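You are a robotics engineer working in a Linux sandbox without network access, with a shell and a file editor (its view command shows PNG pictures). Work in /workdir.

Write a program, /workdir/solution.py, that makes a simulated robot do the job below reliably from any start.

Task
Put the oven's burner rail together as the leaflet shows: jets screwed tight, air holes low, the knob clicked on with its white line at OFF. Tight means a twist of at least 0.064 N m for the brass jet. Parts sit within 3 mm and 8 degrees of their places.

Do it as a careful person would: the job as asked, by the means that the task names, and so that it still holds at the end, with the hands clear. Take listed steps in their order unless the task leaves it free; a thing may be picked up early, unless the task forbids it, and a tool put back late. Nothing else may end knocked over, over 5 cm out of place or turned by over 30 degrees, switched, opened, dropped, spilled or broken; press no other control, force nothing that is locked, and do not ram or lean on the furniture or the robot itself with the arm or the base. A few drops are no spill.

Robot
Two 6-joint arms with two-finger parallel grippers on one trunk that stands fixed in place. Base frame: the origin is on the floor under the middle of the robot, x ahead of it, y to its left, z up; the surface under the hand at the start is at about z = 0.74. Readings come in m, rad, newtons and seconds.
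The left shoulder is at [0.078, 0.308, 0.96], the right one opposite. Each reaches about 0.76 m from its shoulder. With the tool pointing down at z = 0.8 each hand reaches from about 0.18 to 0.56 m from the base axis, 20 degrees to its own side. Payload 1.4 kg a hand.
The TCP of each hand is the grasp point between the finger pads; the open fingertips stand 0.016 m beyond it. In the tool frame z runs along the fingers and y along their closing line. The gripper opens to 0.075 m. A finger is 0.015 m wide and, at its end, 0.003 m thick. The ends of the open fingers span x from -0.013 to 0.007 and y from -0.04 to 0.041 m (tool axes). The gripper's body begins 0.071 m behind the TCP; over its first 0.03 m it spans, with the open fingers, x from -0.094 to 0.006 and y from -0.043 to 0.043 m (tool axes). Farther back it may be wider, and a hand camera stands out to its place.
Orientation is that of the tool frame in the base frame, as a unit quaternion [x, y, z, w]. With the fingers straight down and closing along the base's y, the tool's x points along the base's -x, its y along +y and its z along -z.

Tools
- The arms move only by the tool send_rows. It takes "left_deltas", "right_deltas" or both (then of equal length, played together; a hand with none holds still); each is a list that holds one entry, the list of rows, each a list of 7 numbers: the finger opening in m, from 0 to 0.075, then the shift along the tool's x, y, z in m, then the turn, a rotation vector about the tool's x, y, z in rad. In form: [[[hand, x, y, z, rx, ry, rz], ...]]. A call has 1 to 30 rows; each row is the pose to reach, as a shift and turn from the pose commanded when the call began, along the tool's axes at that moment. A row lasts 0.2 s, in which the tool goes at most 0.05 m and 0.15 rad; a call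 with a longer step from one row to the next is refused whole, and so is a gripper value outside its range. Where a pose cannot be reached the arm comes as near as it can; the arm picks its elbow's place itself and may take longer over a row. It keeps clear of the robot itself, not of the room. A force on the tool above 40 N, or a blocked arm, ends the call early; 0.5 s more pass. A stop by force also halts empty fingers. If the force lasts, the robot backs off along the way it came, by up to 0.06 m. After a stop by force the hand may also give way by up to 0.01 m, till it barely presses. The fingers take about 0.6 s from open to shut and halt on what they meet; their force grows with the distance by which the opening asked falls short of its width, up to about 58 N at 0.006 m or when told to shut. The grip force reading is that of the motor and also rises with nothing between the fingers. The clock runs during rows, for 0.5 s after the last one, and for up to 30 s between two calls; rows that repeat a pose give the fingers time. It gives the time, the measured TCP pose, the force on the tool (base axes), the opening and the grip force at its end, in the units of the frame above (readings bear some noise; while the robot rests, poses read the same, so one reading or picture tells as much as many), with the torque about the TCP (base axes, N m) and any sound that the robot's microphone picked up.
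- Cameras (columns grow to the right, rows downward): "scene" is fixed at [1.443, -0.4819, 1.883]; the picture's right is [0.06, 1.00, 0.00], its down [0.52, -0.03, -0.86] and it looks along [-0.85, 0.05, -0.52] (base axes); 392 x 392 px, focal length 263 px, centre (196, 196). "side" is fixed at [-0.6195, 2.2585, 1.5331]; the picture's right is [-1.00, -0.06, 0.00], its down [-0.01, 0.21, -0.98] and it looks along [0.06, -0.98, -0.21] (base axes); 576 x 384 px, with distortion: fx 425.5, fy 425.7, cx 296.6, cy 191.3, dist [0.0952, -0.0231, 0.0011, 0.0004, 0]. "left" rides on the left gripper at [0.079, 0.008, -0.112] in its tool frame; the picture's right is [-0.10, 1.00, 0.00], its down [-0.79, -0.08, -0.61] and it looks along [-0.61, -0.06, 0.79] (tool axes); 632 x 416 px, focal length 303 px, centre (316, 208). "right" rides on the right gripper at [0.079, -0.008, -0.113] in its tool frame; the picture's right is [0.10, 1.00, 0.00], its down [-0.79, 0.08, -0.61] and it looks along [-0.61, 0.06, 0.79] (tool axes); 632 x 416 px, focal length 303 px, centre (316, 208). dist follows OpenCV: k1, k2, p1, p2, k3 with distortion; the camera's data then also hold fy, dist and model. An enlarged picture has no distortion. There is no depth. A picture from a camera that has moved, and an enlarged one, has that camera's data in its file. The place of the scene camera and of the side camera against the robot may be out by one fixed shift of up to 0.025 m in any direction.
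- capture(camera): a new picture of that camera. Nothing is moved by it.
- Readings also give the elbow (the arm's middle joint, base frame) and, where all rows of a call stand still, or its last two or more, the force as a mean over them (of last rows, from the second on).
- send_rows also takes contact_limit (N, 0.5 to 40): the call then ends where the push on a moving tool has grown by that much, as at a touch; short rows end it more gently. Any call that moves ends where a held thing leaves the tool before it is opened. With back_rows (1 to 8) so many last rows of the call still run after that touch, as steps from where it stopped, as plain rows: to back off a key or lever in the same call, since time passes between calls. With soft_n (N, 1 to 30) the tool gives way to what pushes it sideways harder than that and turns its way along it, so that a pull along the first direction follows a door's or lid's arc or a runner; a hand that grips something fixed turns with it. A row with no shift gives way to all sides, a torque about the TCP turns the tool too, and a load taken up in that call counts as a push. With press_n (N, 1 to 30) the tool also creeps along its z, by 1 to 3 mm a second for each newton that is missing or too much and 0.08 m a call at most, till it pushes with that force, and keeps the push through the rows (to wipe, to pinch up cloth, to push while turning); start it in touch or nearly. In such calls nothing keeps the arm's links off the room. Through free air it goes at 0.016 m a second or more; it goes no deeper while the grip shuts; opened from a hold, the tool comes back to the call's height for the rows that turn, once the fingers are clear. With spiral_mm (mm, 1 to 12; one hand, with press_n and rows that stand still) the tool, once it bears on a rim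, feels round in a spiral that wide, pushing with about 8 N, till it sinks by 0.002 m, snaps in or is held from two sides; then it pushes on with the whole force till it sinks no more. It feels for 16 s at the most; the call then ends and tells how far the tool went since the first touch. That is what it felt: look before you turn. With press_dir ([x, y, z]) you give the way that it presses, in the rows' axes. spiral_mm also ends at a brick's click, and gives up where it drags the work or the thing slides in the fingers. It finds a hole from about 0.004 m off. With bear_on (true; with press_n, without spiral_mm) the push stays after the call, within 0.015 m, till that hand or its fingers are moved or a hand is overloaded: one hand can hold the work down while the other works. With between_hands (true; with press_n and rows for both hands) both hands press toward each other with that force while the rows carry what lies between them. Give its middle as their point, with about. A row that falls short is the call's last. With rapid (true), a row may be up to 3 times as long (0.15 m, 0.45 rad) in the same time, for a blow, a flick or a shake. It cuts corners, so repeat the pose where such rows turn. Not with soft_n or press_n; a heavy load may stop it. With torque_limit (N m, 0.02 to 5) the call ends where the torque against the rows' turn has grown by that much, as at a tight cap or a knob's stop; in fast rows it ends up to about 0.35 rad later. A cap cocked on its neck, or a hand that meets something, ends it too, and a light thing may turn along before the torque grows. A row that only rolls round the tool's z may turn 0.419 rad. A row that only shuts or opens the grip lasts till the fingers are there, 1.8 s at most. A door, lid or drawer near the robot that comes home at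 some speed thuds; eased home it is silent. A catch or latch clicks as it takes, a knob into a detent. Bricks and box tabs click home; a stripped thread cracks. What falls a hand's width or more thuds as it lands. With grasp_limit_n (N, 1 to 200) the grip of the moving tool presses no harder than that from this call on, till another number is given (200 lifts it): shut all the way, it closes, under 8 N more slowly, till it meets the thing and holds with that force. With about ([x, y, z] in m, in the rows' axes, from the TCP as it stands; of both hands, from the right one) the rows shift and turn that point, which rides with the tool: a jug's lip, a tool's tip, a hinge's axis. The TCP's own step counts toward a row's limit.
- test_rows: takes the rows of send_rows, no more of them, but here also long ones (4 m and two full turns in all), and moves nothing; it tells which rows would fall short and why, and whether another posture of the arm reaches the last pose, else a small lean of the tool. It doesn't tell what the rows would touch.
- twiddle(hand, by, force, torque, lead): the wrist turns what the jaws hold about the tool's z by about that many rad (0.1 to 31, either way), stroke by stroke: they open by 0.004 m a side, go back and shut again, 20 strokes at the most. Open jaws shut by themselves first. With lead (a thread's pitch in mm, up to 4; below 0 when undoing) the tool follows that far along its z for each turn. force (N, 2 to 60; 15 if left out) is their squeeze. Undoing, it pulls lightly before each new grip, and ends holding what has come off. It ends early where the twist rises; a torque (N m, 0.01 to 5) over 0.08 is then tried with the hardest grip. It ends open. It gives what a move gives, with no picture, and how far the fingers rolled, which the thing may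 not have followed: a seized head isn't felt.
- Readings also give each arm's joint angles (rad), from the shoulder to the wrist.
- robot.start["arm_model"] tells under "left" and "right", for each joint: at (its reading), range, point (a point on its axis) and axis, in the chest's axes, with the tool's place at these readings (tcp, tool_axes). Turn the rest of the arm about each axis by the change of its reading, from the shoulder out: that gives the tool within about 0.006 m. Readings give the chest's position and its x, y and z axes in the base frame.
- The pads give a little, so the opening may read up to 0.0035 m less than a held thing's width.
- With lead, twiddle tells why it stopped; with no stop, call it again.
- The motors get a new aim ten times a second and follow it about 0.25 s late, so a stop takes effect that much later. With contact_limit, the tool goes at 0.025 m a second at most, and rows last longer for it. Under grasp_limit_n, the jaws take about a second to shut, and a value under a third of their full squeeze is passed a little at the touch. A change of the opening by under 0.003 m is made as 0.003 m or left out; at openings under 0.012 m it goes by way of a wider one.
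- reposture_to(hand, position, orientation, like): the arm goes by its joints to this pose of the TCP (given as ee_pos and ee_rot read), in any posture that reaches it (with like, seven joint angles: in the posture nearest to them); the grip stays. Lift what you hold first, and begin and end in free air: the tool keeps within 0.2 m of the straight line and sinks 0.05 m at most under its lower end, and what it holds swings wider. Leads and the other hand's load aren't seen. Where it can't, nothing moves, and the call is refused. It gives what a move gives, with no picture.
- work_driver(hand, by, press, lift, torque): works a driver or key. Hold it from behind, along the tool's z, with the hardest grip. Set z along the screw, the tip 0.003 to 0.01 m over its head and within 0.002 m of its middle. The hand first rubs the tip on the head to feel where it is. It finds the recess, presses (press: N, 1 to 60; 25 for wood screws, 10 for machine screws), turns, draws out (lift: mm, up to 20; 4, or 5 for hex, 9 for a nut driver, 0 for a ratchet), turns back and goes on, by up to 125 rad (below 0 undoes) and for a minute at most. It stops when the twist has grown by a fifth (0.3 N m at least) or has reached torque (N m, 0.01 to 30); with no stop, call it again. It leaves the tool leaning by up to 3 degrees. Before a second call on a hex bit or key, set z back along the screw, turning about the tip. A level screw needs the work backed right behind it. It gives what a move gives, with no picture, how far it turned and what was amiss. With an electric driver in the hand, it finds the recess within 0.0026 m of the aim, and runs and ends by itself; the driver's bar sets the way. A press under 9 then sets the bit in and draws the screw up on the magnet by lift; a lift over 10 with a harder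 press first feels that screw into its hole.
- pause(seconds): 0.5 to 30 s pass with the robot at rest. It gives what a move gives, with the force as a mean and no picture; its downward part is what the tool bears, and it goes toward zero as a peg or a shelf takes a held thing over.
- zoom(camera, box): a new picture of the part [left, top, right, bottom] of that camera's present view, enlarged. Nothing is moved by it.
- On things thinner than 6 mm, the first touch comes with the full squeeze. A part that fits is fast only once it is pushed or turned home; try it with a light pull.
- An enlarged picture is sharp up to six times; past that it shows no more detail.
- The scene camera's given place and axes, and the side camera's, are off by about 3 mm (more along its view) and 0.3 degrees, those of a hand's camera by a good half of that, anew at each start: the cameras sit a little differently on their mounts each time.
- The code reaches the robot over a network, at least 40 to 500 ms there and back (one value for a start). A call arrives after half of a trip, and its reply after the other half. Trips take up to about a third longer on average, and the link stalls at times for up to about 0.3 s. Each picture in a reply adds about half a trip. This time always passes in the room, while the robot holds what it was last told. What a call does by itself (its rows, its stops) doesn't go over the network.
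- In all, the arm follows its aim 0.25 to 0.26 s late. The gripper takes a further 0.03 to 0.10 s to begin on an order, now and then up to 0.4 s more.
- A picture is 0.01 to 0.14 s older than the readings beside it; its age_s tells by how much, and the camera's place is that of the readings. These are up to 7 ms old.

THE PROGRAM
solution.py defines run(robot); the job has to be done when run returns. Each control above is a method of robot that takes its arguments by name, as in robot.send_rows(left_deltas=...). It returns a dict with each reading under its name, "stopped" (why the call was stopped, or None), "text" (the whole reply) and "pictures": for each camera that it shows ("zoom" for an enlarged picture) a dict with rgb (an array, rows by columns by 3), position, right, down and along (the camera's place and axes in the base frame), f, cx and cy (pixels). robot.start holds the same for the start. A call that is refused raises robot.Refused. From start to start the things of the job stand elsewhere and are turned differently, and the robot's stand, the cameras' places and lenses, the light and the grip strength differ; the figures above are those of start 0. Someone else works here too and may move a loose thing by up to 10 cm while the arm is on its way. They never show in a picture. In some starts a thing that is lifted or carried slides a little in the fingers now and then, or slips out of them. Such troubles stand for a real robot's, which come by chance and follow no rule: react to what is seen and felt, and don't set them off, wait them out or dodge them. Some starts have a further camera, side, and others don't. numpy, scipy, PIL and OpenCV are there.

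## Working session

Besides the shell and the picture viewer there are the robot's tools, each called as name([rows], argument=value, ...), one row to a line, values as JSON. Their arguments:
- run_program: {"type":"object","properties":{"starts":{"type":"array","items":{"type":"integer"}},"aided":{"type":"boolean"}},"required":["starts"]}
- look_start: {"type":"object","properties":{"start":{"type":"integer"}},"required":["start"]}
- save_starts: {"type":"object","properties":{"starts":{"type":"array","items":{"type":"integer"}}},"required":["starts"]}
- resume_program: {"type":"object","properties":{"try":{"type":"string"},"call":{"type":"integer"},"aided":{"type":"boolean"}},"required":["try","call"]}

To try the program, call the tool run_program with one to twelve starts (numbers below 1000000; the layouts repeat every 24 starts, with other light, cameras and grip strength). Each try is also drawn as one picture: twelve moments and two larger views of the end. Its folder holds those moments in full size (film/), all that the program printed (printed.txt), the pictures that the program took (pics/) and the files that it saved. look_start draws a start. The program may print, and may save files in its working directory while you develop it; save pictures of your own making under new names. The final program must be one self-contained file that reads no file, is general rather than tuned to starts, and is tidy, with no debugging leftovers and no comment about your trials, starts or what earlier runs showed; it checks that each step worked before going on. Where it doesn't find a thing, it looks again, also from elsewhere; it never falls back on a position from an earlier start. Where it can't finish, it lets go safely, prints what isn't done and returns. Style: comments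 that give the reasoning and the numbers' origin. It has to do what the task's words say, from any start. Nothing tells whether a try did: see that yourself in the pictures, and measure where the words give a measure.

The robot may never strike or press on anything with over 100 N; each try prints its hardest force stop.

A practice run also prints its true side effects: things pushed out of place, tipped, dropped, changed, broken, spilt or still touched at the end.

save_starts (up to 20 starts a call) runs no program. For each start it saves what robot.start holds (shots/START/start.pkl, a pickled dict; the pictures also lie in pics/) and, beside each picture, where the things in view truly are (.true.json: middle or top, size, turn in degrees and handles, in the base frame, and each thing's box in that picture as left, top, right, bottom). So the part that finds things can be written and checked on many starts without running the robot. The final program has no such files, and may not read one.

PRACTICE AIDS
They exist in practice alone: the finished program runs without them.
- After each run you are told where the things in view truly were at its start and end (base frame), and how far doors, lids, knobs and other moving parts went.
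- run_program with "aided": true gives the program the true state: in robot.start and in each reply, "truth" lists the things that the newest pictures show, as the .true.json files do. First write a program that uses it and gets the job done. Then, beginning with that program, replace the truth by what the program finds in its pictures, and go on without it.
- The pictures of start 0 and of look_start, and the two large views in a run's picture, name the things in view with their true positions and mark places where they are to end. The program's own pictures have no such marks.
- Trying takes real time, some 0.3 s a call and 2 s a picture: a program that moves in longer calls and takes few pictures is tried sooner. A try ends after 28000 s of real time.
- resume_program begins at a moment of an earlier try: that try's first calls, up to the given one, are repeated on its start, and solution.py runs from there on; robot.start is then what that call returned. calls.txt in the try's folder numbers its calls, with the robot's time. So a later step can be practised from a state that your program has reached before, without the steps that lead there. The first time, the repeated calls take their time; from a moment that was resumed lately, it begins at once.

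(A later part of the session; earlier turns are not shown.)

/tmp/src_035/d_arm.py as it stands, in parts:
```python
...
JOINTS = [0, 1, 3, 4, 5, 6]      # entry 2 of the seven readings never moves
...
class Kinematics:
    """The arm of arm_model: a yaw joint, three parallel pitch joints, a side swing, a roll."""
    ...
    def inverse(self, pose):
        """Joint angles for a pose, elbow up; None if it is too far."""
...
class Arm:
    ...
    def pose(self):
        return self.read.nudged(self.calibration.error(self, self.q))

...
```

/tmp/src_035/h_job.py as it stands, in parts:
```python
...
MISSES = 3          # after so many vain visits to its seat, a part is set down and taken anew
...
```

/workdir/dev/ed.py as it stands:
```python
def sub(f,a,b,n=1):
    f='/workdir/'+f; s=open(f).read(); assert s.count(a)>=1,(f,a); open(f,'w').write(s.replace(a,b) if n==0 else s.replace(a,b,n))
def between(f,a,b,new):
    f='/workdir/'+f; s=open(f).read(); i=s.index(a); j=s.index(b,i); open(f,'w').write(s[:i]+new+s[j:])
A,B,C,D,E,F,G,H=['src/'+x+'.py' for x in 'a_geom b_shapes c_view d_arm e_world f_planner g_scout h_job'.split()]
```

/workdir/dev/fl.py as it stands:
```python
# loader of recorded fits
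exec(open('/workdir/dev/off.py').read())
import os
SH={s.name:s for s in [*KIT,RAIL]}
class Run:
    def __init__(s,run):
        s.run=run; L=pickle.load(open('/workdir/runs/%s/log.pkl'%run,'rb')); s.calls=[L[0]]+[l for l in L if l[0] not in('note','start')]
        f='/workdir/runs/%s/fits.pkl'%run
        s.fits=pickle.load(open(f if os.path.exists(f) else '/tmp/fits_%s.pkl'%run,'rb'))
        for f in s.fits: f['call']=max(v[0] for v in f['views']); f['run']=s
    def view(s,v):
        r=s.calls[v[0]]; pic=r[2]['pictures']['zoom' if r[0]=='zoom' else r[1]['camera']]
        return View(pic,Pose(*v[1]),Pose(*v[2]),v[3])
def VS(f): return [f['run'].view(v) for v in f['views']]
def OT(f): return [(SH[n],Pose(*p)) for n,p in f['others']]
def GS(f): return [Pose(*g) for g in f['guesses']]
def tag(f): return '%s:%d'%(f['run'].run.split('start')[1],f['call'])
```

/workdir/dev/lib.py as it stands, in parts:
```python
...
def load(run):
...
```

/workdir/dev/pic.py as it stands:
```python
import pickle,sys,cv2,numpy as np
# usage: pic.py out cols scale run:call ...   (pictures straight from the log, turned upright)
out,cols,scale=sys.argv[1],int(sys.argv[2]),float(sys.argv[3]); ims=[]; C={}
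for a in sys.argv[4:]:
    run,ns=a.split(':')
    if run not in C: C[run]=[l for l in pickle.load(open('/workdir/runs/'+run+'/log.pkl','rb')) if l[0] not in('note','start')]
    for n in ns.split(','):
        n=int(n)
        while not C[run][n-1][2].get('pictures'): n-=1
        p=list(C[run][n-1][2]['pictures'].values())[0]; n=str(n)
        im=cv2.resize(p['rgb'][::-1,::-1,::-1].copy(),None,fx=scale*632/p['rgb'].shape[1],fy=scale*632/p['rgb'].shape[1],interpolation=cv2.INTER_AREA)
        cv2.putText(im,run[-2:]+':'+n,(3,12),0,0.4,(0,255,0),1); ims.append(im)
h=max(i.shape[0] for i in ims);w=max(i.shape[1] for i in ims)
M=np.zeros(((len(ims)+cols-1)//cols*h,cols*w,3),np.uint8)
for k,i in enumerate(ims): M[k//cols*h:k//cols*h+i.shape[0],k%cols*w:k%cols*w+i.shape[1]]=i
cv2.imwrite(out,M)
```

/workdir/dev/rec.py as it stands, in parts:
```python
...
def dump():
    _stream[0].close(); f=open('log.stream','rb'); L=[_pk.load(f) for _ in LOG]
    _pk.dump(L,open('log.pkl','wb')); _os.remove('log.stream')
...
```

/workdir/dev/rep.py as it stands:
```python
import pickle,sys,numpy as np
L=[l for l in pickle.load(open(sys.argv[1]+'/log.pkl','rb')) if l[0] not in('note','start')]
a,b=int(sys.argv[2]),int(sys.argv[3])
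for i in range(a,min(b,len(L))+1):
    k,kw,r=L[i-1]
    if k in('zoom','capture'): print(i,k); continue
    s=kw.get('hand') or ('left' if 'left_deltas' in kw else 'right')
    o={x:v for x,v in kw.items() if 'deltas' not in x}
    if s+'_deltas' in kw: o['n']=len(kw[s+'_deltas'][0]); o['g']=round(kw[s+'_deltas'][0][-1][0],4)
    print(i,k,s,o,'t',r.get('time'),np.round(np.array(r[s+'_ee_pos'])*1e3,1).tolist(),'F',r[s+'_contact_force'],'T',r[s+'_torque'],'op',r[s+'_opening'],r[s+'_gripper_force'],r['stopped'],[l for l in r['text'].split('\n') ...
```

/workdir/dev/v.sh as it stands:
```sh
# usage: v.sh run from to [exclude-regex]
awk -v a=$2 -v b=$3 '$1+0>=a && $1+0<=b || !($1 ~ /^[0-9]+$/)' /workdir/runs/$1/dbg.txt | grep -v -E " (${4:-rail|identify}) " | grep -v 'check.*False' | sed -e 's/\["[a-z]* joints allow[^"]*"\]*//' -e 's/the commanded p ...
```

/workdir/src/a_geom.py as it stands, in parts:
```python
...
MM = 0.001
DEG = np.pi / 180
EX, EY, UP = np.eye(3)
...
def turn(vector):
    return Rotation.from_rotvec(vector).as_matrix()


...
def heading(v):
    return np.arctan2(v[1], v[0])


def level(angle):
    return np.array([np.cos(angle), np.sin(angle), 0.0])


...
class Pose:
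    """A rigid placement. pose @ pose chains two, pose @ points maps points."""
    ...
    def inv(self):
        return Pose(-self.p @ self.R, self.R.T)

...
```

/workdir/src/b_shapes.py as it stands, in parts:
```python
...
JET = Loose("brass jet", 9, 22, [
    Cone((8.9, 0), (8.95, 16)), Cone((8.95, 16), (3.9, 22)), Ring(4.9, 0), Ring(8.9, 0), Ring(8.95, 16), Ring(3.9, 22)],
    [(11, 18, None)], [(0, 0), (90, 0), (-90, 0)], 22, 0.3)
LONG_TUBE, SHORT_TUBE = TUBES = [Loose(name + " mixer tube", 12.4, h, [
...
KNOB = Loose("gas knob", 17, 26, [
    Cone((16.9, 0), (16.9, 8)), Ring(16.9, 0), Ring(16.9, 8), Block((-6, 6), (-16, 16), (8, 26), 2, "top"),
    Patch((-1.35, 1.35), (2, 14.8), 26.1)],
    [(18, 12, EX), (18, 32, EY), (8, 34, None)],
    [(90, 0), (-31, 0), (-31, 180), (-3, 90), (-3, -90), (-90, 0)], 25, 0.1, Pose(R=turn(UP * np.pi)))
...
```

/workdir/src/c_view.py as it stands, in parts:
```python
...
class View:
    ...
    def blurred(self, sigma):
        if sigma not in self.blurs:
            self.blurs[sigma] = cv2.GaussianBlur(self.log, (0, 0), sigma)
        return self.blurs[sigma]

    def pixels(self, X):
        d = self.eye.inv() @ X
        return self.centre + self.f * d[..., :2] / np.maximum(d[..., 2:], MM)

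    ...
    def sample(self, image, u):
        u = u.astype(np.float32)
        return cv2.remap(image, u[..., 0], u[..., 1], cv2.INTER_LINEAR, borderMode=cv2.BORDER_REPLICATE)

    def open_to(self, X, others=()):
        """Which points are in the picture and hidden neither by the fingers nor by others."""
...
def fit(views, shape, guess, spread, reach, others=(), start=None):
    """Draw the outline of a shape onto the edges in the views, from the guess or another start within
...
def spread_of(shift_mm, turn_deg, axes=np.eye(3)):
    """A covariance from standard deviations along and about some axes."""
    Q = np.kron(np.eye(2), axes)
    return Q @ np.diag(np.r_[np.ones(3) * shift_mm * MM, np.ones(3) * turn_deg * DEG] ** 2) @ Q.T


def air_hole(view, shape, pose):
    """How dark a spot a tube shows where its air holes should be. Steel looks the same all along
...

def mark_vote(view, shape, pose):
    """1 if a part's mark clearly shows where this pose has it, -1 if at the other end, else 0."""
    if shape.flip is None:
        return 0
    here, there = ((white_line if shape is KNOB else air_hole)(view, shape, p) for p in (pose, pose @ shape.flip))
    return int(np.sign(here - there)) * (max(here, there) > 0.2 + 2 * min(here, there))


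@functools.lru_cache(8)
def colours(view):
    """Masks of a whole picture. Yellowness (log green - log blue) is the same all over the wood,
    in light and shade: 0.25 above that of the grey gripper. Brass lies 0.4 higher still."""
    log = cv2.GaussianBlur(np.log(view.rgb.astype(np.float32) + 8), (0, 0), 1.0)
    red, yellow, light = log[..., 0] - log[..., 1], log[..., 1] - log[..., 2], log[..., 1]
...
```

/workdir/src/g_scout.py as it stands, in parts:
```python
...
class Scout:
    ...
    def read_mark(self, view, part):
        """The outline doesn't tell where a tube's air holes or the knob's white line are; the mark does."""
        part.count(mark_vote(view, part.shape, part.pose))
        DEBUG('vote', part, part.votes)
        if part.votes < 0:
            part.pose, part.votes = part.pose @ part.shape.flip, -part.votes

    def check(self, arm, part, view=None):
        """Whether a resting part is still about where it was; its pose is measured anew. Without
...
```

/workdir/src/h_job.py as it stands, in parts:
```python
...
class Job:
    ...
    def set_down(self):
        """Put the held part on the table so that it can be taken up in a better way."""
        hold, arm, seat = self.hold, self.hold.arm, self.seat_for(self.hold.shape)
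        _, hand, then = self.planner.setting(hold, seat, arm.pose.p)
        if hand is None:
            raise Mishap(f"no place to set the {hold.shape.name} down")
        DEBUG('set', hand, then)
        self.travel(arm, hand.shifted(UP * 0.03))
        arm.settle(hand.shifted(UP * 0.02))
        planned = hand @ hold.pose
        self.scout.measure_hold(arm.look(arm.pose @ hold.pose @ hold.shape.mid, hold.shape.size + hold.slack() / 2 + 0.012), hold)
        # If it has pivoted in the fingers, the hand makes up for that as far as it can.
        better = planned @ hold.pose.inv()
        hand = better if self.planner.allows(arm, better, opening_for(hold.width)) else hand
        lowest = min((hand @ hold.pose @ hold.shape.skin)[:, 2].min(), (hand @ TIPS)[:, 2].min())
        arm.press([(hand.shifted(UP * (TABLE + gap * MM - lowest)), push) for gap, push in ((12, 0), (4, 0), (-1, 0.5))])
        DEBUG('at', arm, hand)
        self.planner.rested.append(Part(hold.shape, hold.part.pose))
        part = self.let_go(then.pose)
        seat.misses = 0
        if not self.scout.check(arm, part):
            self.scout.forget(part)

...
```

```bash
cd /workdir; python3 - <<'E'
exec(open('/workdir/dev/ed.py').read())
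sub(B,"[(0, 0), (90, 0), (-90, 0)], 22, 0.3)","[(0, 0), (90, 0), (-90, 0)], 22, 0.3, Pose(UP * 16 * MM, turn(EX * np.pi)))")
between(C,'def mark_vote','@functools.lru_cache(8)','''def mark_vote(view, shape, pose):
    """1 if a part's mark clearly shows where this pose has it, -1 if at the other end, else 0."""
    if shape.flip is None:
        return 0
    poses = pose, pose @ shape.flip
    if shape is JET:   # its marks are the bore and the cone, which make 0.1 to 0.25 of the outline's match
        here, there = (fit([view], shape, p, spread_of(2, 2), MM).match for p in poses)
        return int(np.sign(here - there)) * (abs(here - there) > 0.05)
    here, there = ((white_line if shape is KNOB else air_hole)(view, shape, p) for p in poses)
    return int(np.sign(here - there)) * (max(here, there) > 0.2 + 2 * min(here, there))


''')
sub(G,"The outline doesn't tell where a tube's air holes or the knob's white line are; the mark does.","The outline fits either way round; a jet's bore, a tube's air holes or the knob's white line tell which is right.")
sub(H,'''        seat.misses = 0
        if not self.scout.check(arm, part):
''','''        # If it seemed the right way round and yet didn't go on, it is made out afresh.
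        suspect, seat.misses = part.votes > 0 and seat.misses >= MISSES, 0
        if suspect or not self.scout.check(arm, part):
''')
E
W=190 sh dev/v.sh 036_start97 155 166 'identify|vote|rail'; python3 dev/rep.py runs/036_start97 164 164 | cut -c1-500;  W=190 sh dev/v.sh 036_start101 398 406 'identify|vote|rail'; python3 dev/rep.py runs/036_start101 402 403 | cut -c1-400; W=190 sh dev/v.sh 036_start104 462 470 'identify|vote|rail'; python3 dev/rep.py runs/036_start104 466 467 | cut -c1-400
```

```text
155 389s settle [3.8,-1.6,0.8] w0.36 op36
156 389s check brje 0.76 n123 [405.9,302.9,747.9] el0 (True,) true[391.0,312.0,749.0] y-109 t90
156 389s replan [-0. -0.  0.] [-0.  0. -0.]
156 389s plan right brje [403.2,158.4,760.6] az84 t35 w18
162 427s settle [-1.2,-2.2,-1.0] w-0.44 op36
163 427s check brje 0.76 n124 [405.1,166.7,749.4] el0 (True,) true[391.0,174.0,749.0] y-94 t90
165 430s mishap stopped in row 6 (right hand): the force on the tool passed its limit at 40 N (the readings are from after the stop); 
166 431s plan right brje [404.7,161.4,761.0] az85 t35 w18
164 send_rows right {'n': 19, 'g': 0.036} t 428.9 [389.2, 158.9, 756.7] F [0.1, -0.3, 0.4] T [-0.04, -0.09, -0.03] op 0.0358 0.1 stopped in row 6 (right hand): the force on the tool passed its limit at 40 N (the readings are from after the stop); the commanded pose is now the measured one ["right joints allow a turn about the tool's z of: [2.618, -1.571]", 'stops so far: 1, the hardest at 40 N', 'stopped in row 6 (right hand): the force on the tool passed its limit at 40 N (the readings are from
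399 1117s settle [-2.4,0.5,-3.9] w0.97 op36
401 1123s settle [1.9,-0.8,4.4] w-0.70 op36
403 1129s settle [-0.9,1.9,-4.4] w1.14 op36
405 1132s mishap stopped in row 10 (left hand): the force on the tool passed its limit at 40 N (the readings are from after the stop); 
406 1134s strokes left [509.8,31.7,802.7] az25 t20 .. [512.9,35.4,802.7] az-108 t20
402 send_rows left {'n': 18, 'g': 0.036} t 1127.4 [508.0, 42.9, 796.9] F [6.2, -4.8, -1.3] T [-0.01, 0.02, 0.01] op 0.0363 0.1 None ["left joints allow a turn about the tool's z of: [0.175, -0.524]"]
403 pause right {'seconds': 0.6} t 1128.8 [269.3, -417.6, 971.2] F [1.1, -0.4, -1.2] T [0.01, -0.02, 0.01] op 0.0749 0.0 None []
462 1271s settle [-0.5,0.8,-0.3] w-0.10 op36
463 1272s stroke0 [-0.4,0.5,-0.2] [0.0,-0.1,-0.0] F[-3.2,0.6,0.4] T[0.0,-0.02,-0.01] op16.6  
465 1276s stroke1 [0.7,-1.0,-1.0] [0.2,0.1,1.4] F[0.1,-0.2,0.5] T[-0.01,0.04,-0.06] op16.6 (True,4) 
469 1282s mishap stopped in row 4 (left hand): the force on the tool passed its limit at 40 N (the readings are from after the stop); 
470 1284s strokes left [514.0,62.8,803.0] az42 t10 .. [514.8,64.0,803.0] az-112 t10
466 send_rows left {'n': 1, 'g': 0.036} t 1277.5 [523.3, 67.1, 805.3] F [0.1, 0.7, -1.2] T [0.0, 0.01, -0.01] op 0.0356 0.1 None ["left joints allow a turn about the tool's z of: [0.349, -0.524]"]
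467 send_rows left {'n': 7, 'g': 0.036} t 1279.6 [529.6, 65.9, 819.1] F [-6.9, 2.6, 0.5] T [0.05, -0.06, -0.05] op 0.0356 0.0 None ["left joints allow a turn about the tool's z of: [0.175, -0.175]"]
```

```bash
cd /workdir; cat > dev/t31.py <<'E'
import pickle,sys,re,glob,numpy as np
rows=[]
for d in sorted(sum((glob.glob('/workdir/runs/%s_*'%r) for r in sys.argv[1:]),[])):
    try: L=pickle.load(open(d+'/log.pkl','rb'))
    except: continue
    T=open(d+'/dbg.txt').read().split('\n'); cur=None
    for l in T:
        w=l.split()
        if len(w)<3: continue
        if w[2]=='strokes': cur=dict(tag=d[-3:].strip('t')+':'+w[0],side=w[3],tilt=w[6],q2=9,s=0,n=0,F=0,mis=''); rows.append(cur)
        elif cur and w[2] in('stroke0','stroke1'):
            r=L[int(w[0])][2]; cur['q2']=min(cur['q2'],r[cur['side']+'_joint angles'][3]); cur['n']+=w[2]=='stroke0'; cur['F']=max(cur['F'],np.linalg.norm(r[cur['side']+'_contact_force']))
        elif cur and w[2]=='settle': cur['s']+=1
        elif cur and w[2]=='mishap': cur['mis']=' '.join(w[3:12]); cur=None
        elif w[2]=='plan': cur=None
    del L
rows.sort(key=lambda r:r['q2'])
for r in rows:
    if r['q2']<0.72 or r['mis'] or r['s']>6: print(r['tag'],r['side'][0],r['tilt'],'q2 %.2f strokes %d settles %d F %.0f'%(r['q2'],r['n'],r['s'],r['F']),r['mis'])
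print(len(rows),np.percentile([r['q2'] for r in rows],[10,25,50,75]))
E
python3 dev/t31.py 035 036; python3 - <<'E'
import pickle
for run,ns in (('97',[162,164]),('101',[399,401,403,404]),('104',[466,467,468])):
    L=pickle.load(open('/workdir/runs/036_start%s/log.pkl'%run,'rb'))
    for n in ns: s='right' if run=='97' else 'left'; print(run,n,L[n][2][s+'_joint angles'],L[n][2][s+'_contact_force'])
E
```

```text
94:360 l t40 q2 0.52 strokes 8 settles 4 F 13 stopped in row 4 (left hand): the force on
94:414 l t40 q2 0.53 strokes 3 settles 2 F 8 
94:369 l t40 q2 0.53 strokes 10 settles 2 F 13 
96:97 l t20 q2 0.56 strokes 10 settles 4 F 13 
88:384 l t45 q2 0.57 strokes 13 settles 2 F 15 
96:224 l t35 q2 0.57 strokes 11 settles 6 F 12 
92:330 l t28 q2 0.59 strokes 10 settles 3 F 14 
113:366 l t45 q2 0.59 strokes 12 settles 3 F 14 
95:383 l t20 q2 0.59 strokes 9 settles 4 F 11 
90:139 l t10 q2 0.61 strokes 9 settles 9 F 13 
90:105 l t10 q2 0.62 strokes 9 settles 12 F 14 
87:104 l t28 q2 0.63 strokes 10 settles 3 F 14 
97:91 l t20 q2 0.64 strokes 9 settles 3 F 14 
90:277 l t35 q2 0.64 strokes 10 settles 3 F 14 
82:211 l t20 q2 0.64 strokes 9 settles 6 F 14 
78:375 r t45 q2 0.65 strokes 11 settles 3 F 14 
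94:91 l t20 q2 0.65 strokes 9 settles 2 F 12 
94:91 l t20 q2 0.65 strokes 8 settles 2 F 12 
101:406 l t20 q2 0.65 strokes 10 settles 2 F 14 
97:228 l t35 q2 0.66 strokes 10 settles 6 F 14 
75:410 l t20 q2 0.66 strokes 9 settles 7 F 14 
85:117 l t28 q2 0.66 strokes 9 settles 2 F 14 
96:372 r t10 q2 0.67 strokes 9 settles 10 F 12 
88:95 l t35 q2 0.68 strokes 11 settles 2 F 14 
113:76 l t40 q2 0.68 strokes 11 settles 3 F 15 
104:394 l t10 q2 0.69 strokes 8 settles 14 F 13 stopped in row 4 (left hand): the force on
82:329 l t35 q2 0.71 strokes 10 settles 9 F 15 
78:110 l t28 q2 0.71 strokes 9 settles 3 F 14 
78:236 l t35 q2 0.72 strokes 10 settles 8 F 13 
94:216 l t28 q2 0.72 strokes 10 settles 2 F 15 
115:223 l t10 q2 0.76 strokes 9 settles 11 F 13 
93:98 r t10 q2 0.88 strokes 9 settles 9 F 10 
110:387 l t-0 q2 0.99 strokes 9 settles 1 F 11 stopped in row 5 (left hand): the held thing
104:234 l t10 q2 1.00 strokes 9 settles 11 F 13 
85:99 l t20 q2 9.00 strokes 0 settles 0 F 0 the first jet doesn't show from where it is
85:108 l t28 q2 9.00 strokes 0 settles 0 F 0 the first jet doesn't show from where it is
90:121 l t20 q2 9.00 strokes 0 settles 0 F 0 the first jet doesn't show from where it is
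90:267 l t35 q2 9.00 strokes 0 settles 0 F 0 the middle jet doesn't show from where it is
101:385 l t20 q2 9.00 strokes 0 settles 3 F 0 stopped in row 10 (left hand): the force on
71 [0.59   0.6525 0.728  1.    ]
97 162 [0.874, 1.056, 0.0, 1.077, 0.511, 1.19, -0.506] [-1.9, -2.1, -0.2]
97 164 [0.876, 1.11, 0.0, 1.073, 0.492, 1.201, -0.504] [0.1, -0.3, 0.4]
101 399 [0.562, 1.203, 0.0, 0.66, 1.265, 1.937, 1.433] [-5.4, 2.8, -2.0]
101 401 [0.559, 1.194, 0.0, 0.644, 1.271, 1.937, 1.433] [1.7, -1.0, 0.4]
101 403 [0.557, 1.201, 0.0, 0.661, 1.26, 1.937, 1.428] [3.3, -2.2, -0.9]
101 404 [0.562, 1.206, 0.0, 0.654, 1.265, 1.943, 1.433] [-3.2, 2.4, -0.8]
104 466 [0.443, 1.145, 0.0, 0.738, 1.197, 1.759, 1.368] [0.1, 0.7, -1.2]
104 467 [0.44, 1.162, 0.0, 0.651, 1.332, 1.754, 1.824] [-6.9, 2.6, 0.5]
104 468 [0.443, 1.164, 0.0, 0.733, 1.299, 1.756, 1.831] [-3.3, 2.0, -0.4]
```

```bash
cd /workdir; W=125 sh dev/v.sh 036_start104 394 470 'identify|vote|rail|standing' | sed -e 's/F\[.*T\[/T[/' | cut -c1-120; python3 dev/pic.py /tmp/a.png 3 0.6 036_start104:474,479,484
```

```text
394 1052s strokes left [514.1,63.1,803.0] az78 t10 .. [514.1,64.5,803.0] az-76 t10
406 1079s errors [[-0.3,-2.0,0.6],[0.4,0.5,0.9],[0.6,0.2,-0.2]]
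408 1087s settle [1.6,-0.2,-0.9] w0.68 op36
409 1089s stroke0 [0.6,0.1,-0.9] [0.1,0.2,-0.1] T[0.0,0.06,-0.02] op16.9  
410 1095s stroke1 [-0.9,-2.5,-1.7] [-0.5,0.3,0.2] T[-0.01,-0.2,0.09] op16.9 (False,22) 
414 1107s settle [2.4,-1.1,7.5] w-1.19 op36
416 1113s settle [-3.0,0.6,-6.8] w1.74 op36
418 1119s settle [3.2,-0.8,6.5] w-1.12 op36
420 1124s settle [-0.5,0.0,-1.2] w0.26 op36
421 1126s stroke0 [-0.5,-0.3,-1.2] [-0.1,0.1,-0.1] T[-0.03,0.01,-0.03] op16.9  
422 1132s stroke1 [-0.8,-2.0,-2.1] [-0.5,0.3,-0.0] T[0.0,-0.06,0.05] op16.9 (False,22) 
426 1145s settle [3.0,-1.2,6.1] w-1.30 op36
428 1151s settle [-0.5,1.6,1.5] w-0.72 op36
429 1152s stroke0 [-0.1,1.4,1.8] [-0.1,-0.3,-0.0] T[-0.05,0.01,0.03] op16.9  
430 1160s stroke1 [-0.3,-3.2,0.7] [-0.7,0.2,0.2] T[-0.01,-0.21,0.07] op16.9 (False,22) 
433 1170s stroke0 [-0.6,0.3,2.5] [0.5,0.9,0.0] T[0.02,-0.03,-0.04] op16.6  
434 1177s stroke1 [-0.8,-1.2,1.6] [-0.0,0.3,0.3] T[0.07,-0.17,0.09] op16.6 (False,22) 
438 1190s settle [1.1,-1.0,2.6] w-1.03 op36
439 1192s stroke0 [0.1,-0.8,2.7] [-0.1,0.1,-0.1] T[-0.05,-0.02,-0.04] op16.6  
440 1199s stroke1 [-1.1,-1.2,1.8] [-0.3,0.0,-0.1] T[0.09,0.22,0.1] op16.6 (False,22) 
444 1212s settle [-0.6,2.5,-4.2] w0.40 op36
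446 1218s settle [1.9,-1.3,4.1] w-1.21 op36
448 1224s settle [-1.3,0.9,-1.6] w-0.15 op36
449 1225s stroke0 [-0.4,0.4,0.6] [0.1,-0.0,-0.0] T[-0.03,-0.07,0.02] op16.6  
450 1231s stroke1 [-0.9,-2.0,-0.2] [-0.2,0.2,0.0] T[-0.04,-0.09,0.09] op16.6 (False,22) 
453 1240s stroke0 [-0.4,-0.0,-4.8] [0.4,1.3,-0.0] T[0.05,-0.02,-0.03] op16.9  
454 1247s stroke1 [-1.6,-1.0,-6.3] [0.3,0.5,0.5] T[0.03,-0.19,0.16] op16.6 (False,22) 
458 1259s settle [-3.3,1.0,-3.2] w0.30 op36
460 1265s settle [-1.5,-0.2,-4.0] w0.69 op36
462 1271s settle [-0.5,0.8,-0.3] w-0.10 op36
463 1272s stroke0 [-0.4,0.5,-0.2] [0.0,-0.1,-0.0] T[0.0,-0.02,-0.01] op16.6  
465 1276s stroke1 [0.7,-1.0,-1.0] [0.2,0.1,1.4] T[-0.01,0.04,-0.06] op16.6 (True,4) 
469 1282s mishap stopped in row 4 (left hand): the force on the tool passed its limit at 40 N (the readings are from aft
470 1284s strokes left [514.0,62.8,803.0] az42 t10 .. [514.8,64.0,803.0] az-112 t10
```

```bash
cd /workdir; cat > /tmp/q.py <<'E'
exec(open('/workdir/dev/off.py').read())
L=pickle.load(open('/workdir/runs/036_start104/log.pkl','rb'))
kin=Kinematics(L[0][2],'left'); np.set_printoptions(precision=0)
aim=Pose(L[0][2]['left_ee_pos'],Rotation.from_quat(L[0][2]['left_ee_rot']).as_matrix())
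for n,(k,kw,r) in enumerate(L):
    if k=='reposture_to' and kw['hand']=='left': aim=Pose(kw['position'],Rotation.from_quat(kw['orientation']).as_matrix())
    if 'left_deltas' in kw:
        aims=[aim@Pose(x[1:4],turn(x[4:])) for x in kw['left_deltas'][0]]; aim=aims[-1]
        if n in(413,415): 
            for a in aims[:5]+aims[-4:]: print('   ',kin.inverse(a)*1e3,a.p*1e3)
    if 405<=n<=421 and 'left_ee_pos' in r:
        q=np.array(r['left_joint angles'])[JOINTS]; print(n,k,r['time'],'aim',kin.inverse(aim)*1e3,'q-aim',(q-kin.inverse(aim))*1e3,(np.array(r['left_ee_pos'])-aim.p)*1e3)
E
python3 /tmp/q.py
```

```text
407 send_rows 1085.7 aim [ 444. 1123.  762. 1264. 1757. 1842.] q-aim [ -1.  17. -12.   5.  -1.  -2.] [-0.  1. -5.]
408 pause 1087.1 aim [ 444. 1123.  762. 1264. 1757. 1842.] q-aim [ -1.  17. -12.   5.  -1.  -2.] [-0.  1. -5.]
409 send_rows 1088.7 aim [ 444. 1123.  762. 1264. 1757. 1842.] q-aim [ -2.  17. -12.  10.  -1.  -4.] [-1.  1. -5.]
410 send_rows 1094.8 aim [ 505. 1147.  709. 1146. 1449. -800.] q-aim [ -2.  14.   3. -20.   1.  11.] [ 2.  0. -8.]
411 send_rows 1095.9 aim [ 505. 1147.  709. 1146. 1449. -800.] q-aim [ -2.  14.  10. -17.   1.   9.] [ -0.   1. -10.]
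412 send_rows 1101.7 aim [ 446. 1116.  781. 1273. 1748. 1851.] q-aim [  4.  36. -29.  10.   6. -15.] [ -1.  -1. -10.]
    [ 445. 1119.  767. 1261. 1757. 1842.] [524.  67. 811.]
    [ 458. 1162.  726. 1294. 1783. 1865.] [520.  66. 800.]
    [ 458. 1162.  726. 1294. 1783. 1865.] [520.  66. 800.]
    [ 433. 1080.  804. 1231. 1732. 1822.] [527.  68. 822.]
    [ 433. 1080.  804. 1231. 1732. 1822.] [527.  68. 822.]
    [ 452. 1148.  744. 1279. 1772. 1855.] [521.  67. 802.]
    [ 438. 1093.  786. 1246. 1744. 1831.] [526.  67. 819.]
    [ 438. 1093.  786. 1246. 1744. 1831.] [526.  67. 819.]
    [ 445. 1119.  767. 1261. 1757. 1842.] [524.  67. 811.]
413 send_rows 1106.0 aim [ 445. 1119.  767. 1261. 1757. 1842.] q-aim [-2. -0. -8.  6. -1. -2.] [1. 0. 2.]
414 pause 1107.3 aim [ 445. 1119.  767. 1261. 1757. 1842.] q-aim [ -2.  -0. -10.  10.  -1.  -2.] [0. 0. 2.]
    [ 445. 1121.  771. 1259. 1757. 1842.] [523.  67. 809.]
    [ 458. 1163.  730. 1291. 1783. 1865.] [520.  67. 798.]
    [ 458. 1163.  730. 1291. 1783. 1865.] [520.  67. 798.]
    [ 432. 1081.  808. 1228. 1732. 1821.] [527.  68. 820.]
    [ 432. 1081.  808. 1228. 1732. 1821.] [527.  68. 820.]
    [ 452. 1150.  748. 1277. 1772. 1855.] [521.  67. 800.]
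    [ 438. 1095.  790. 1243. 1743. 1831.] [526.  67. 817.]
    [ 438. 1095.  790. 1243. 1743. 1831.] [526.  67. 817.]
    [ 445. 1121.  771. 1259. 1757. 1842.] [523.  67. 809.]
415 send_rows 1111.7 aim [ 445. 1121.  771. 1259. 1757. 1842.] q-aim [ 0. 15.  4. -1. -3.  1.] [-3.  1. -8.]
416 pause 1113.1 aim [ 445. 1121.  771. 1259. 1757. 1842.] q-aim [ 0. 15. 13. -4. -3.  1.] [ -4.   2. -10.]
417 send_rows 1117.4 aim [ 444. 1119.  768. 1259. 1756. 1841.] q-aim [-1. -5.  3. -2. -0.  0.] [1. 0. 2.]
418 pause 1118.7 aim [ 444. 1119.  768. 1259. 1756. 1841.] q-aim [-1. -5.  3. -2. -0.  0.] [1. 0. 2.]
419 send_rows 1123.1 aim [ 444. 1122.  769. 1260. 1756. 1841.] q-aim [-1.  0. 16. -9. -2. -3.] [-2.  1. -5.]
420 pause 1124.4 aim [ 444. 1122.  769. 1260. 1756. 1841.] q-aim [-1.  0. 16. -9. -2. -3.] [-2.  1. -5.]
421 send_rows 1126.0 aim [ 444. 1122.  769. 1260. 1756. 1841.] q-aim [ 1.  0. 16. -9. -2. -1.] [-2.  1. -5.]
```

```bash
cd /workdir; X='identify|vote|rail'; W=150; export W; sh dev/v.sh 036_start90 556 580 $X; echo; sh dev/v.sh 036_start96 494 512 $X; echo;  sh dev/v.sh 036_start96 628 645 $X; echo; sh dev/v.sh 036_start110 430 484 $X | grep -v settle; echo; sh dev/v.sh 036_start110 606 625 $X
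```

```text
557 1368s settle [-3.7,-1.6,-2.1] w0.15 op43
558 1368s check shmitu 0.79 n171 [359.7,203.2,769.2] el89 (True,) true[355.0,206.0,765.0] y123 t0
560 1374s settle [-4.3,-2.0,-0.8] w0.19 op43
562 1380s settle [-1.6,-0.7,1.2] w-0.01 op43
563 1381s grip 23.7 39.2
566 1386s mishap stopped in row 7 (right hand): the held thing left the tool; 
573 1400s plan left shmitu [413.6,168.0,787.0] az-45 t35 w25
576 1405s check shmitu 0.80 n171 [417.1,164.3,766.2] el90 (True,) true[413.0,168.0,765.0] y112 t0
576 1405s plan left shmitu [413.2,168.1,786.9] az-45 t35 w25

496 1376s settle [-0.5,1.6,-2.3] w0.45 op43
497 1376s check shmitu 0.84 n171 [328.9,91.7,767.0] el89 (True,) true[314.0,103.0,765.0] y172 t0
499 1383s settle [1.4,-1.0,0.2] w-0.14 op43
500 1384s grip 24.1 37.7
502 1388s mishap stopped in row 3 (left hand): the held thing left the tool; 
508 1395s plan left shmitu [331.7,90.9,788.6] az-30 t28 w25
511 1401s check shmitu 0.67 n167 [335.7,89.7,767.3] el90 (True,) true[321.0,100.0,765.0] y-176 t0

630 1686s settle [2.8,0.6,1.6] w-0.37 op60
631 1686s check smbuhe 0.77 n181 [327.2,-116.1,753.0] el90 (True,) true[320.0,-107.0,753.0] y-139 t0
633 1693s settle [1.5,0.8,0.6] w-0.23 op60
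634 1695s grip 40.7 38.6
636 1698s mishap stopped in row 3 (right hand): the held thing left the tool; 
642 1706s plan right smbuhe [334.2,-119.4,766.9] az120 t28 w42

430 1252s stroke0 [-0.6,0.5,-0.1] [-0.1,0.3,-0.0] F[5.3,-1.3,0.3] T[-0.05,0.03,-0.07] op16.7  
432 1255s stroke1 [0.4,1.6,-1.2] [0.7,0.3,2.0] F[0.5,0.4,0.3] T[-0.05,-0.09,-0.03] op16.7 (True,3) 
435 1260s stroke0 [-1.0,3.2,-0.5] [0.6,0.7,0.2] F[8.1,-1.8,0.0] T[-0.02,0.04,0.0] op16.4  
437 1264s mishap stopped in row 5 (left hand): the held thing left the tool; 
439 1267s strokes left [472.5,118.1,803.0] az88 t-0 .. [473.0,115.8,803.0] az-66 t-0
443 1275s standing last jet 0.76 [-0.3,0.5,-2.3] [-0.3,-0.6,0.0] true[478.0,129.0,789.0] y-115 t0
447 1285s standing last jet 0.79 [-0.5,-0.1,-2.8] [0.2,-0.7,0.0] true[478.0,129.0,789.0] y-115 t0
451 1295s standing last jet 0.75 [-0.2,-0.1,-2.1] [0.3,-0.5,-0.0] true[478.0,129.0,789.0] y-115 t0
451 1295s errors [[0.1,-1.6,-0.5],[-0.0,-0.7,-0.0],[-0.3,-0.8,-1.1]]
454 1306s stroke0 [0.4,-0.5,-2.6] [0.1,0.0,-0.1] F[3.8,-0.3,0.4] T[0.0,0.02,-0.02] op16.9  
456 1309s stroke1 [0.3,-0.7,-3.2] [0.4,0.3,3.1] F[0.0,0.1,1.1] T[-0.04,-0.03,-0.04] op16.7 (True,2) 
459 1314s stroke0 [0.0,-0.0,-2.6] [0.2,-0.1,-0.1] F[4.4,-1.6,-0.2] T[0.06,0.07,-0.09] op16.9  
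461 1317s stroke1 [0.6,1.5,-3.7] [0.9,0.3,2.9] F[0.5,0.7,-0.4] T[-0.02,-0.13,-0.02] op16.7 (True,2) 
466 1322s standing last jet 0.73 [-0.5,-0.2,-1.9] [0.4,-0.6,-0.0] true[478.0,129.0,789.0] y-115 t0
466 1322s plan left lomitu [395.1,446.2,805.1] az30 t20 w25
469 1332s check lomitu 0.79 n161 [397.5,445.8,780.0] el89 (True,) true[397.0,456.0,777.0] y-22 t0
469 1332s plan left lomitu [395.2,444.2,808.3] az30 t20 w25
475 1346s check lomitu 0.85 n160 [396.5,445.9,779.3] el89 (True,) true[397.0,456.0,777.0] y-22 t0
478 1355s grip 24.1 38.9
480 1358s mishap stopped in row 3 (left hand): the held thing left the tool; 

608 1660s settle [-0.4,-0.0,-0.2] w-0.58 op75
609 1660s check labuhe 0.88 n183 [474.3,-73.5,756.0] el89 (True,) true[484.0,-61.0,753.0] y62 t0
611 1667s settle [-0.7,-0.3,-0.5] w0.51 op75
612 1670s grip 55.1 34.7
615 1675s mishap stopped in row 6 (left hand): the held thing left the tool; 
623 1692s plan left labuhe [492.2,-51.4,765.3] az-30 t28 w56
```

```bash
cd /workdir; X='identify|rail'; W=150; export W; sh dev/v.sh 036_start96 710 745 $X; echo; sh dev/v.sh 036_start115 632 660 $X; echo;  sh dev/v.sh 036_start90 468 556 'rail|settle|identify'
```

```text
715 1888s settle [5.1,1.5,-0.9] w0.59 op52
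716 1888s check gakn 0.82 n138 [262.5,56.3,754.0] el90 (True,) true[250.0,64.0,753.0] y-151 t0
716 1888s vote gakn 2
718 1894s settle [2.3,2.3,-2.1] w0.81 op52
720 1900s settle [1.8,1.5,-0.9] w0.66 op52
721 1902s grip 11.2 37.9
723 1905s mishap the fingers didn't close on the gas knob as planned
724 1907s plan right gakn [263.2,59.3,760.9] az75 t-10 w34
731 1930s settle [0.3,-0.6,0.7] w0.05 op53
732 1930s check gakn 0.63 n156 [258.7,44.4,756.1] el90 (True,) true[246.0,49.0,753.0] y158 t0
732 1930s vote gakn 2
734 1937s settle [0.3,-0.9,-1.2] w1.04 op53
735 1939s grip 32.6 37.2
739 1951s settle [1.8,2.3,4.0] w-0.04 op33
741 1951s hold 0.88 change [0.3,-0.5,-0.1] [-5.8,0.3,32.7] at [-0.6,0.3,18.8]
741 1951s mishap the way to the knob's seat has changed
742 1955s set [341.3,-18.9,761.7] az45 t-0 el90
745 1967s settle [-0.7,-1.0,-1.3] w0.42 op32

633 1578s base 0.64 [-0.2,0.1,-0.0] [-0.0,-0.1,0.0]
633 1578s standing last burner head 0.81 [-1.6,0.3,0.7] [-0.3,-0.1,-0.0] true[580.0,170.0,854.0] y136 t0
633 1578s plan left gakn [351.5,150.2,760.1] az30 t-20 w34
638 1594s settle [2.4,0.1,0.8] w-0.11 op53
639 1594s check gakn 0.84 n139 [342.1,148.5,755.1] el90 (True,) true[349.0,152.0,753.0] y83 t0
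639 1594s vote gakn 2
641 1600s settle [1.3,0.5,0.5] w0.07 op53
642 1602s grip 11.5 35.6
644 1604s mishap the fingers didn't close on the gas knob as planned
645 1606s plan left gakn [345.6,151.9,762.1] az45 t-20 w34
650 1617s settle [0.5,0.4,0.3] w0.23 op52
651 1617s check gakn 0.63 n142 [339.6,146.3,755.3] el90 (True,) true[346.0,150.0,753.0] y121 t0
651 1617s vote gakn 2
653 1623s settle [-1.2,0.7,-1.3] w0.51 op52
654 1625s grip 32.0 37.0
659 1640s settle [0.8,-1.5,0.5] w0.19 op32

470 1186s check shmitu 0.77 n171 [338.0,154.6,767.5] el89 (True,) true[333.0,158.0,765.0] y-8 t0
470 1186s vote shmitu 0
473 1194s check shmitu 0.74 n171 [336.4,150.5,767.5] el90 (True,) true[333.0,158.0,765.0] y-8 t0
473 1194s vote shmitu 0
473 1194s plan left shmitu [336.4,154.6,788.7] az-90 t28 w25
480 1210s check shmitu 0.77 n167 [337.2,154.0,765.8] el89 (True,) true[333.0,158.0,765.0] y-8 t0
480 1210s vote shmitu 0
483 1217s grip 24.0 38.6
487 1223s hold 0.86 change [0.7,0.4,0.8] [-0.6,0.4,0.3] at [17.0,0.5,43.7]
491 1229s hold 0.87 change [-0.0,-0.0,-0.0] [0.0,-0.0,-0.0] at [17.0,0.4,43.7]
491 1229s base 0.57 [-0.0,-0.5,-0.3] [0.0,-0.2,0.0]
495 1236s hold 0.89 change [0.1,0.0,-0.1] [0.0,0.0,0.0] at [17.1,0.4,43.6]
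495 1236s base 0.57 [-0.0,-0.6,0.1] [0.2,0.0,-0.0]
495 1236s mishap the middle mixer tube may be the wrong way round
496 1239s set [415.1,241.0,786.7] az-15 t28 el90
500 1250s hold 0.87 change [-0.0,-0.0,0.1] [0.0,0.1,-0.0] at [17.1,0.4,43.7]
501 1254s at [-0.9,0.7,-0.8] [0.0,-0.0,-0.1] F[-3.5,0.2,-0.9] T[0.0,-0.08,0.0] op23.7  
505 1258s check shmitu 0.80 n169 [419.9,240.6,765.1] el90 (True,) true[417.0,244.0,765.0] y66 t0
505 1258s vote shmitu 0
505 1258s plan left shmitu [415.9,241.6,786.4] az-15 t28 w25
508 1262s check shmitu 0.82 n167 [420.4,239.4,765.9] el90 (True,) true[417.0,244.0,765.0] y66 t0
508 1262s vote shmitu 0
511 1267s check shmitu 0.78 n170 [420.5,238.0,766.1] el90 (True,) true[417.0,244.0,765.0] y66 t0
511 1267s vote shmitu 0
514 1273s check shmitu 0.75 n170 [421.8,241.1,765.1] el90 (True,) true[417.0,244.0,765.0] y66 t0
514 1273s vote shmitu 0
517 1280s check shmitu 0.70 n171 [421.9,237.9,764.9] el90 (True,) true[417.0,244.0,765.0] y66 t0
517 1280s vote shmitu 0
517 1280s plan left shmitu [417.9,238.9,786.2] az-15 t28 w25
523 1294s check shmitu 0.81 n171 [420.1,239.8,764.7] el90 (True,) true[417.0,244.0,765.0] y66 t0
523 1294s vote shmitu 0
526 1301s grip 23.7 39.0
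530 1309s hold 0.81 change [0.3,0.3,0.8] [0.3,0.0,-0.2] at [18.6,0.0,43.4]
534 1315s hold 0.81 change [-0.2,-0.0,0.2] [-0.0,-0.0,0.0] at [18.5,0.0,43.6]
534 1315s base 0.70 [0.2,0.3,0.1] [-0.0,-0.1,-0.0]
538 1322s hold 0.83 change [0.0,0.0,0.0] [-0.0,0.1,-0.0] at [18.5,0.0,43.6]
538 1322s base 0.64 [0.6,0.2,0.2] [0.1,-0.2,0.0]
538 1322s mishap the middle mixer tube may be the wrong way round
539 1325s set [357.1,196.9,787.3] az45 t28 el90
543 1336s hold 0.85 change [-0.3,0.1,0.3] [-0.1,-0.0,0.0] at [18.2,0.1,44.0]
544 1340s at [-0.9,0.6,-0.4] [-0.1,-0.1,-0.1] F[-2.3,1.1,-0.2] T[-0.04,-0.01,-0.01] op23.7  
548 1343s check shmitu 0.74 n171 [359.1,200.3,766.4] el90 (True,) true[355.0,206.0,765.0] y123 t0
548 1343s vote shmitu 0
548 1343s plan right shmitu [359.1,194.9,787.1] az90 t35 w25
551 1349s check shmitu 0.74 n168 [359.2,202.2,766.8] el90 (True,) true[355.0,206.0,765.0] y123 t0
551 1349s vote shmitu 1
551 1349s plan right shmitu [357.8,197.0,787.5] az75 t35 w25
```

```bash
cd /workdir; python3 dev/pic.py /tmp/a.png 4 0.5 036_start90:464,467,470,473,480,491,505,508,511,514,517,534,548,551; python3 dev/pic.py /tmp/b.png 4 0.5 036_start96:716,732,741 036_start115:639
```

```text
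(no output)
```

View /tmp/a.png

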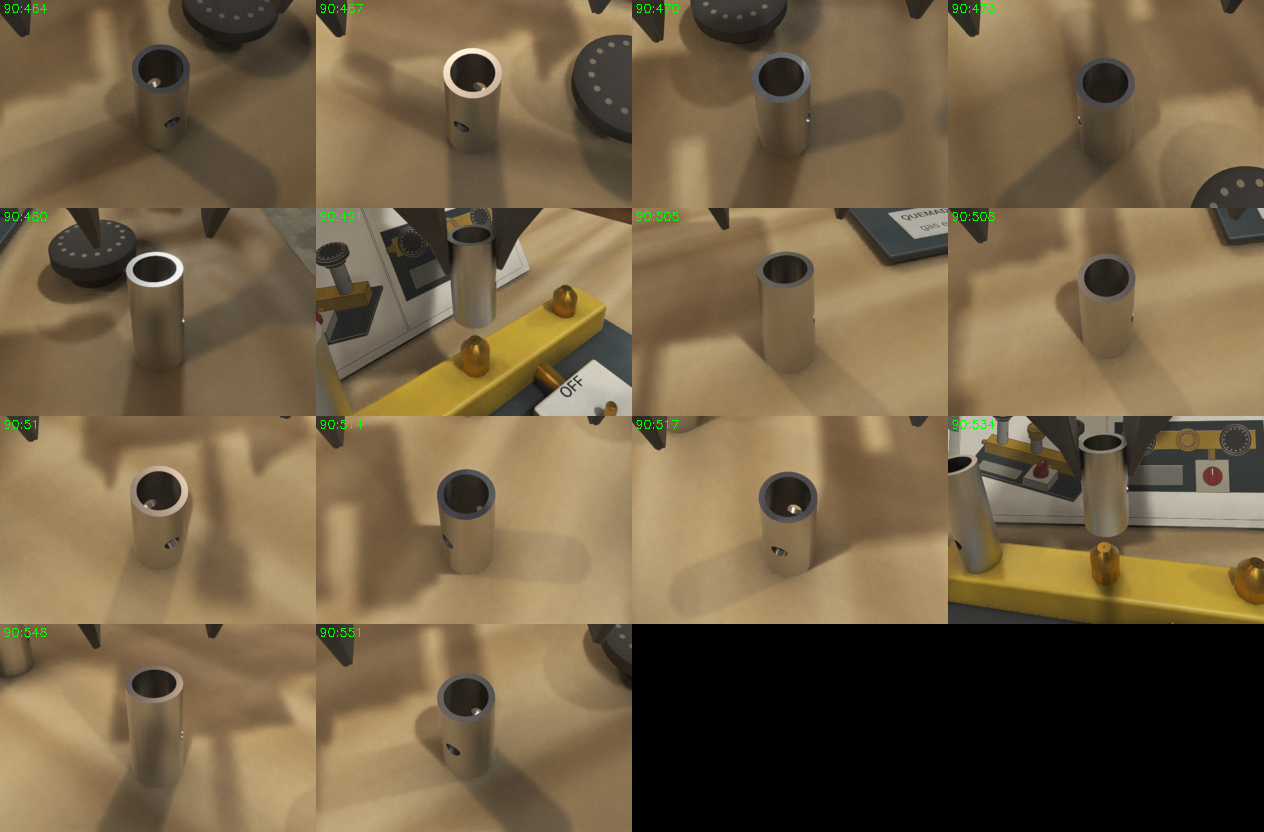

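View /tmp/b.png

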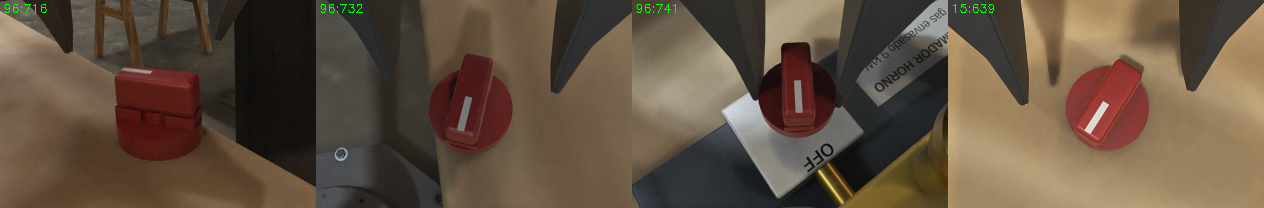

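```bash
cd /workdir; cat > dev/t32.py <<'E'
# collect unwrapped tube surfaces of close views
exec(open('/workdir/dev/fl.py').read())
out=[]
for run in sys.argv[1:]:
    R=Run(run); by={}
    for f in R.fits:
        if 'tube' in f['shape'] and f['by'] in('check','identify','measure_hold','standing') and f['match']>0.55:
            k=f['call'],f['by']
            if k not in by or f['match']>by[k]['match']: by[k]=f
    for f in by.values():
        V=VS(f)[0]
        if V.f<320: continue
        sh=SH[f['shape']]; pose=Pose(*f['pose']); eye=pose.inv()@V.eye.p
        rim=np.array([level(heading(eye)+a) for a in np.arange(-66,67,3)*DEG])*sh.radius
        zs=np.arange(0,sh.height/MM+.1,0.5)
        X=pose@(rim+UP*zs[:,None,None]*MM)
        im=V.sample(V.blurred(0.9),V.pixels(X)); seen=V.open_to(X.reshape(-1,3)).reshape(len(zs),-1)
        out.append(dict(tag=tag(f),by=f['by'],h=sh.height,im=im,seen=seen,old=(air_hole(V,sh,pose),air_hole(V,sh,pose@sh.flip)),up=pose.R[2,2]))
    del R
pickle.dump(out,open('/tmp/tubes%s.pkl'%os.environ.get('O','1'),'wb'))
E
export OMP_NUM_THREADS=1; (O=2 python3 dev/t32.py 035_start{75,78,82,85,87,88,90,92,93,94} 032_start{55,57,59,62,65,76} &) ; python3 dev/t32.py 036_start{74,90,94,95,96,97,101,104,110,113,115}; sleep 12; cat > /tmp/q.py <<'E'
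import pickle,numpy as np,cv2
T=pickle.load(open('/tmp/tubes1.pkl','rb'))+pickle.load(open('/tmp/tubes2.pkl','rb'))
vote=lambda a,b:int(np.sign(a-b))*(max(a,b)>0.2+2*min(a,b))
for h in(0.05,0.075): print(h,np.bincount([vote(*t['old'])+1 for t in T if abs(t['h']-h)<1e-6]))
ims=[]
for t in T:
    if t['h']<0.06 and vote(*t['old'])<=0 and t['by']!='measure_hold':
        im=(np.clip(np.exp(t['im'])-20,0,255)*(0.3+0.7*t['seen'][...,None])).astype(np.uint8)[::-1,:,::-1]
        im=cv2.resize(im,(80,150)); cv2.putText(im,t['tag'],(1,9),0,.3,(0,255,0)); cv2.putText(im,'%.2f %.2f'%t['old'],(1,146),0,.3,(0,255,0)); ims.append(im)
ims=ims[:64]; ims+=[ims[0]*0]*(-len(ims)%16)
cv2.imwrite('/tmp/m1.png',np.vstack([np.hstack(ims[k:k+16]) for k in range(0,len(ims),16)]))
E
python3 /tmp/q.py; cat dev/t4.py
```

```text
0.05 [  0 193  94]
0.075 [  1 180 248]
exec(open('/workdir/dev/off.py').read())
NAMES={s.name:s for s in KIT}
def from_truth(st):
    job=Job(Fake(f'/workdir/runs/020_start50')); W=job.world; T=truth(st)
    import pickle; start=pickle.load(open(f'/workdir/shots/{st%24}/start.pkl','rb'))
    r=[t for t in T if t['name']=='burner rail'][0]; W.calibration.rail=Pose((*r['centre'][:2],TABLE),turn(UP*r['yaw']*DEG))
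    solid=np.zeros(W.empty.shape,bool)
    for t in T:
        if t['name'] in NAMES:
            s=NAMES[t['name']]; el=90 if not t.get('tilt') else 0
            W.parts.append(Part(s,s.resting(np.r_[t['centre'][:2],TABLE],turn(UP*t['yaw']*DEG)@turn(EY*(90-el)*DEG))))
        elif t['name'] not in('burner rail','leaflet') and 'size' in t:
            X=Pose(t['centre'],turn(UP*t['yaw']*DEG)).inv()@W.GRID
            solid|=(np.abs(X)<np.array(t['size'])/2+.01).all(-1)
    x0=min(p.mid[0] for p in W.parts)-.05
    lf=[t['centre'][0]-.11 for t in T if t['name']=='leaflet'] or [r['centre'][0]+.095]
    solid|=(W.GRID[...,0]>lf[0]+.4*np.maximum(W.GRID[...,2]-.76,0))&(abs(W.GRID[...,1]-r['centre'][1])<.25)
    if not any(p.shape is KNOB for p in W.parts): W.parts.append(Part(KNOB,Pose((.3,-.02,TABLE))))
    W.empty=~solid&(W.GRID[...,0]>x0)&(W.GRID[...,1]>-.32)&(W.GRID[...,1]<.7)&(W.GRID[...,0]<.75); W.clutter=(ndimage.distance_transform_edt(~solid)-.5)*W.CELL
    W.table=Delaunay(np.concatenate([pose@shape.skin for shape,pose in W.things()])[:,:2])
    return job
def az(h): return '%.0f/%.0f'%(np.degrees(heading(np.cross(h.R[:,1],UP))),tilt_of(h)/DEG)
def play(job):
    W,P=job.world,job.planner; o=''
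    for seat in job.seats:
        o+=' |'
        for n in range(6):
            plan=P.plan([p for p in W.parts if p.shape is seat.shape and not p.seat],seat)
            if plan is None: return o+' NOPLAN '+seat.name
            hand,hold=plan; part=hold.part; W.parts.remove(part); o+=' '+hold.arm.side[0].upper()+az(hand)
            c,h=P.mounting(hold,seat)
            if np.isfinite(c):
                o+='>M'+az(h); part.seat=seat; seat.part=part; part.pose=seat.pose(W.rail); W.parts.append(part)
                if seat.shape is JET:
                    try: arm,hs=P.strokes(seat); o+=' S%s%d/%.0f'%(arm.side[0],7.5*(len(hs)-1),tilt_of(hs[0])/DEG)
                    except Mishap: return o+' NOSTROKES'
                seat.done=True; break
            c,h,then=P.setting(hold,seat,hand.p)
            if h is None: return o+' NOSET'
            o+='>s'+az(h); part.pose=then.pose; W.parts.append(part)
        else: return o+' LOOP'
    return o
if __name__=='__main__':
  for st in map(int,sys.argv[1:]):
    t0=time.time(); job=from_truth(st); o=play(job); print(st,'%.0fs'%(time.time()-t0),o,flush=True)
```

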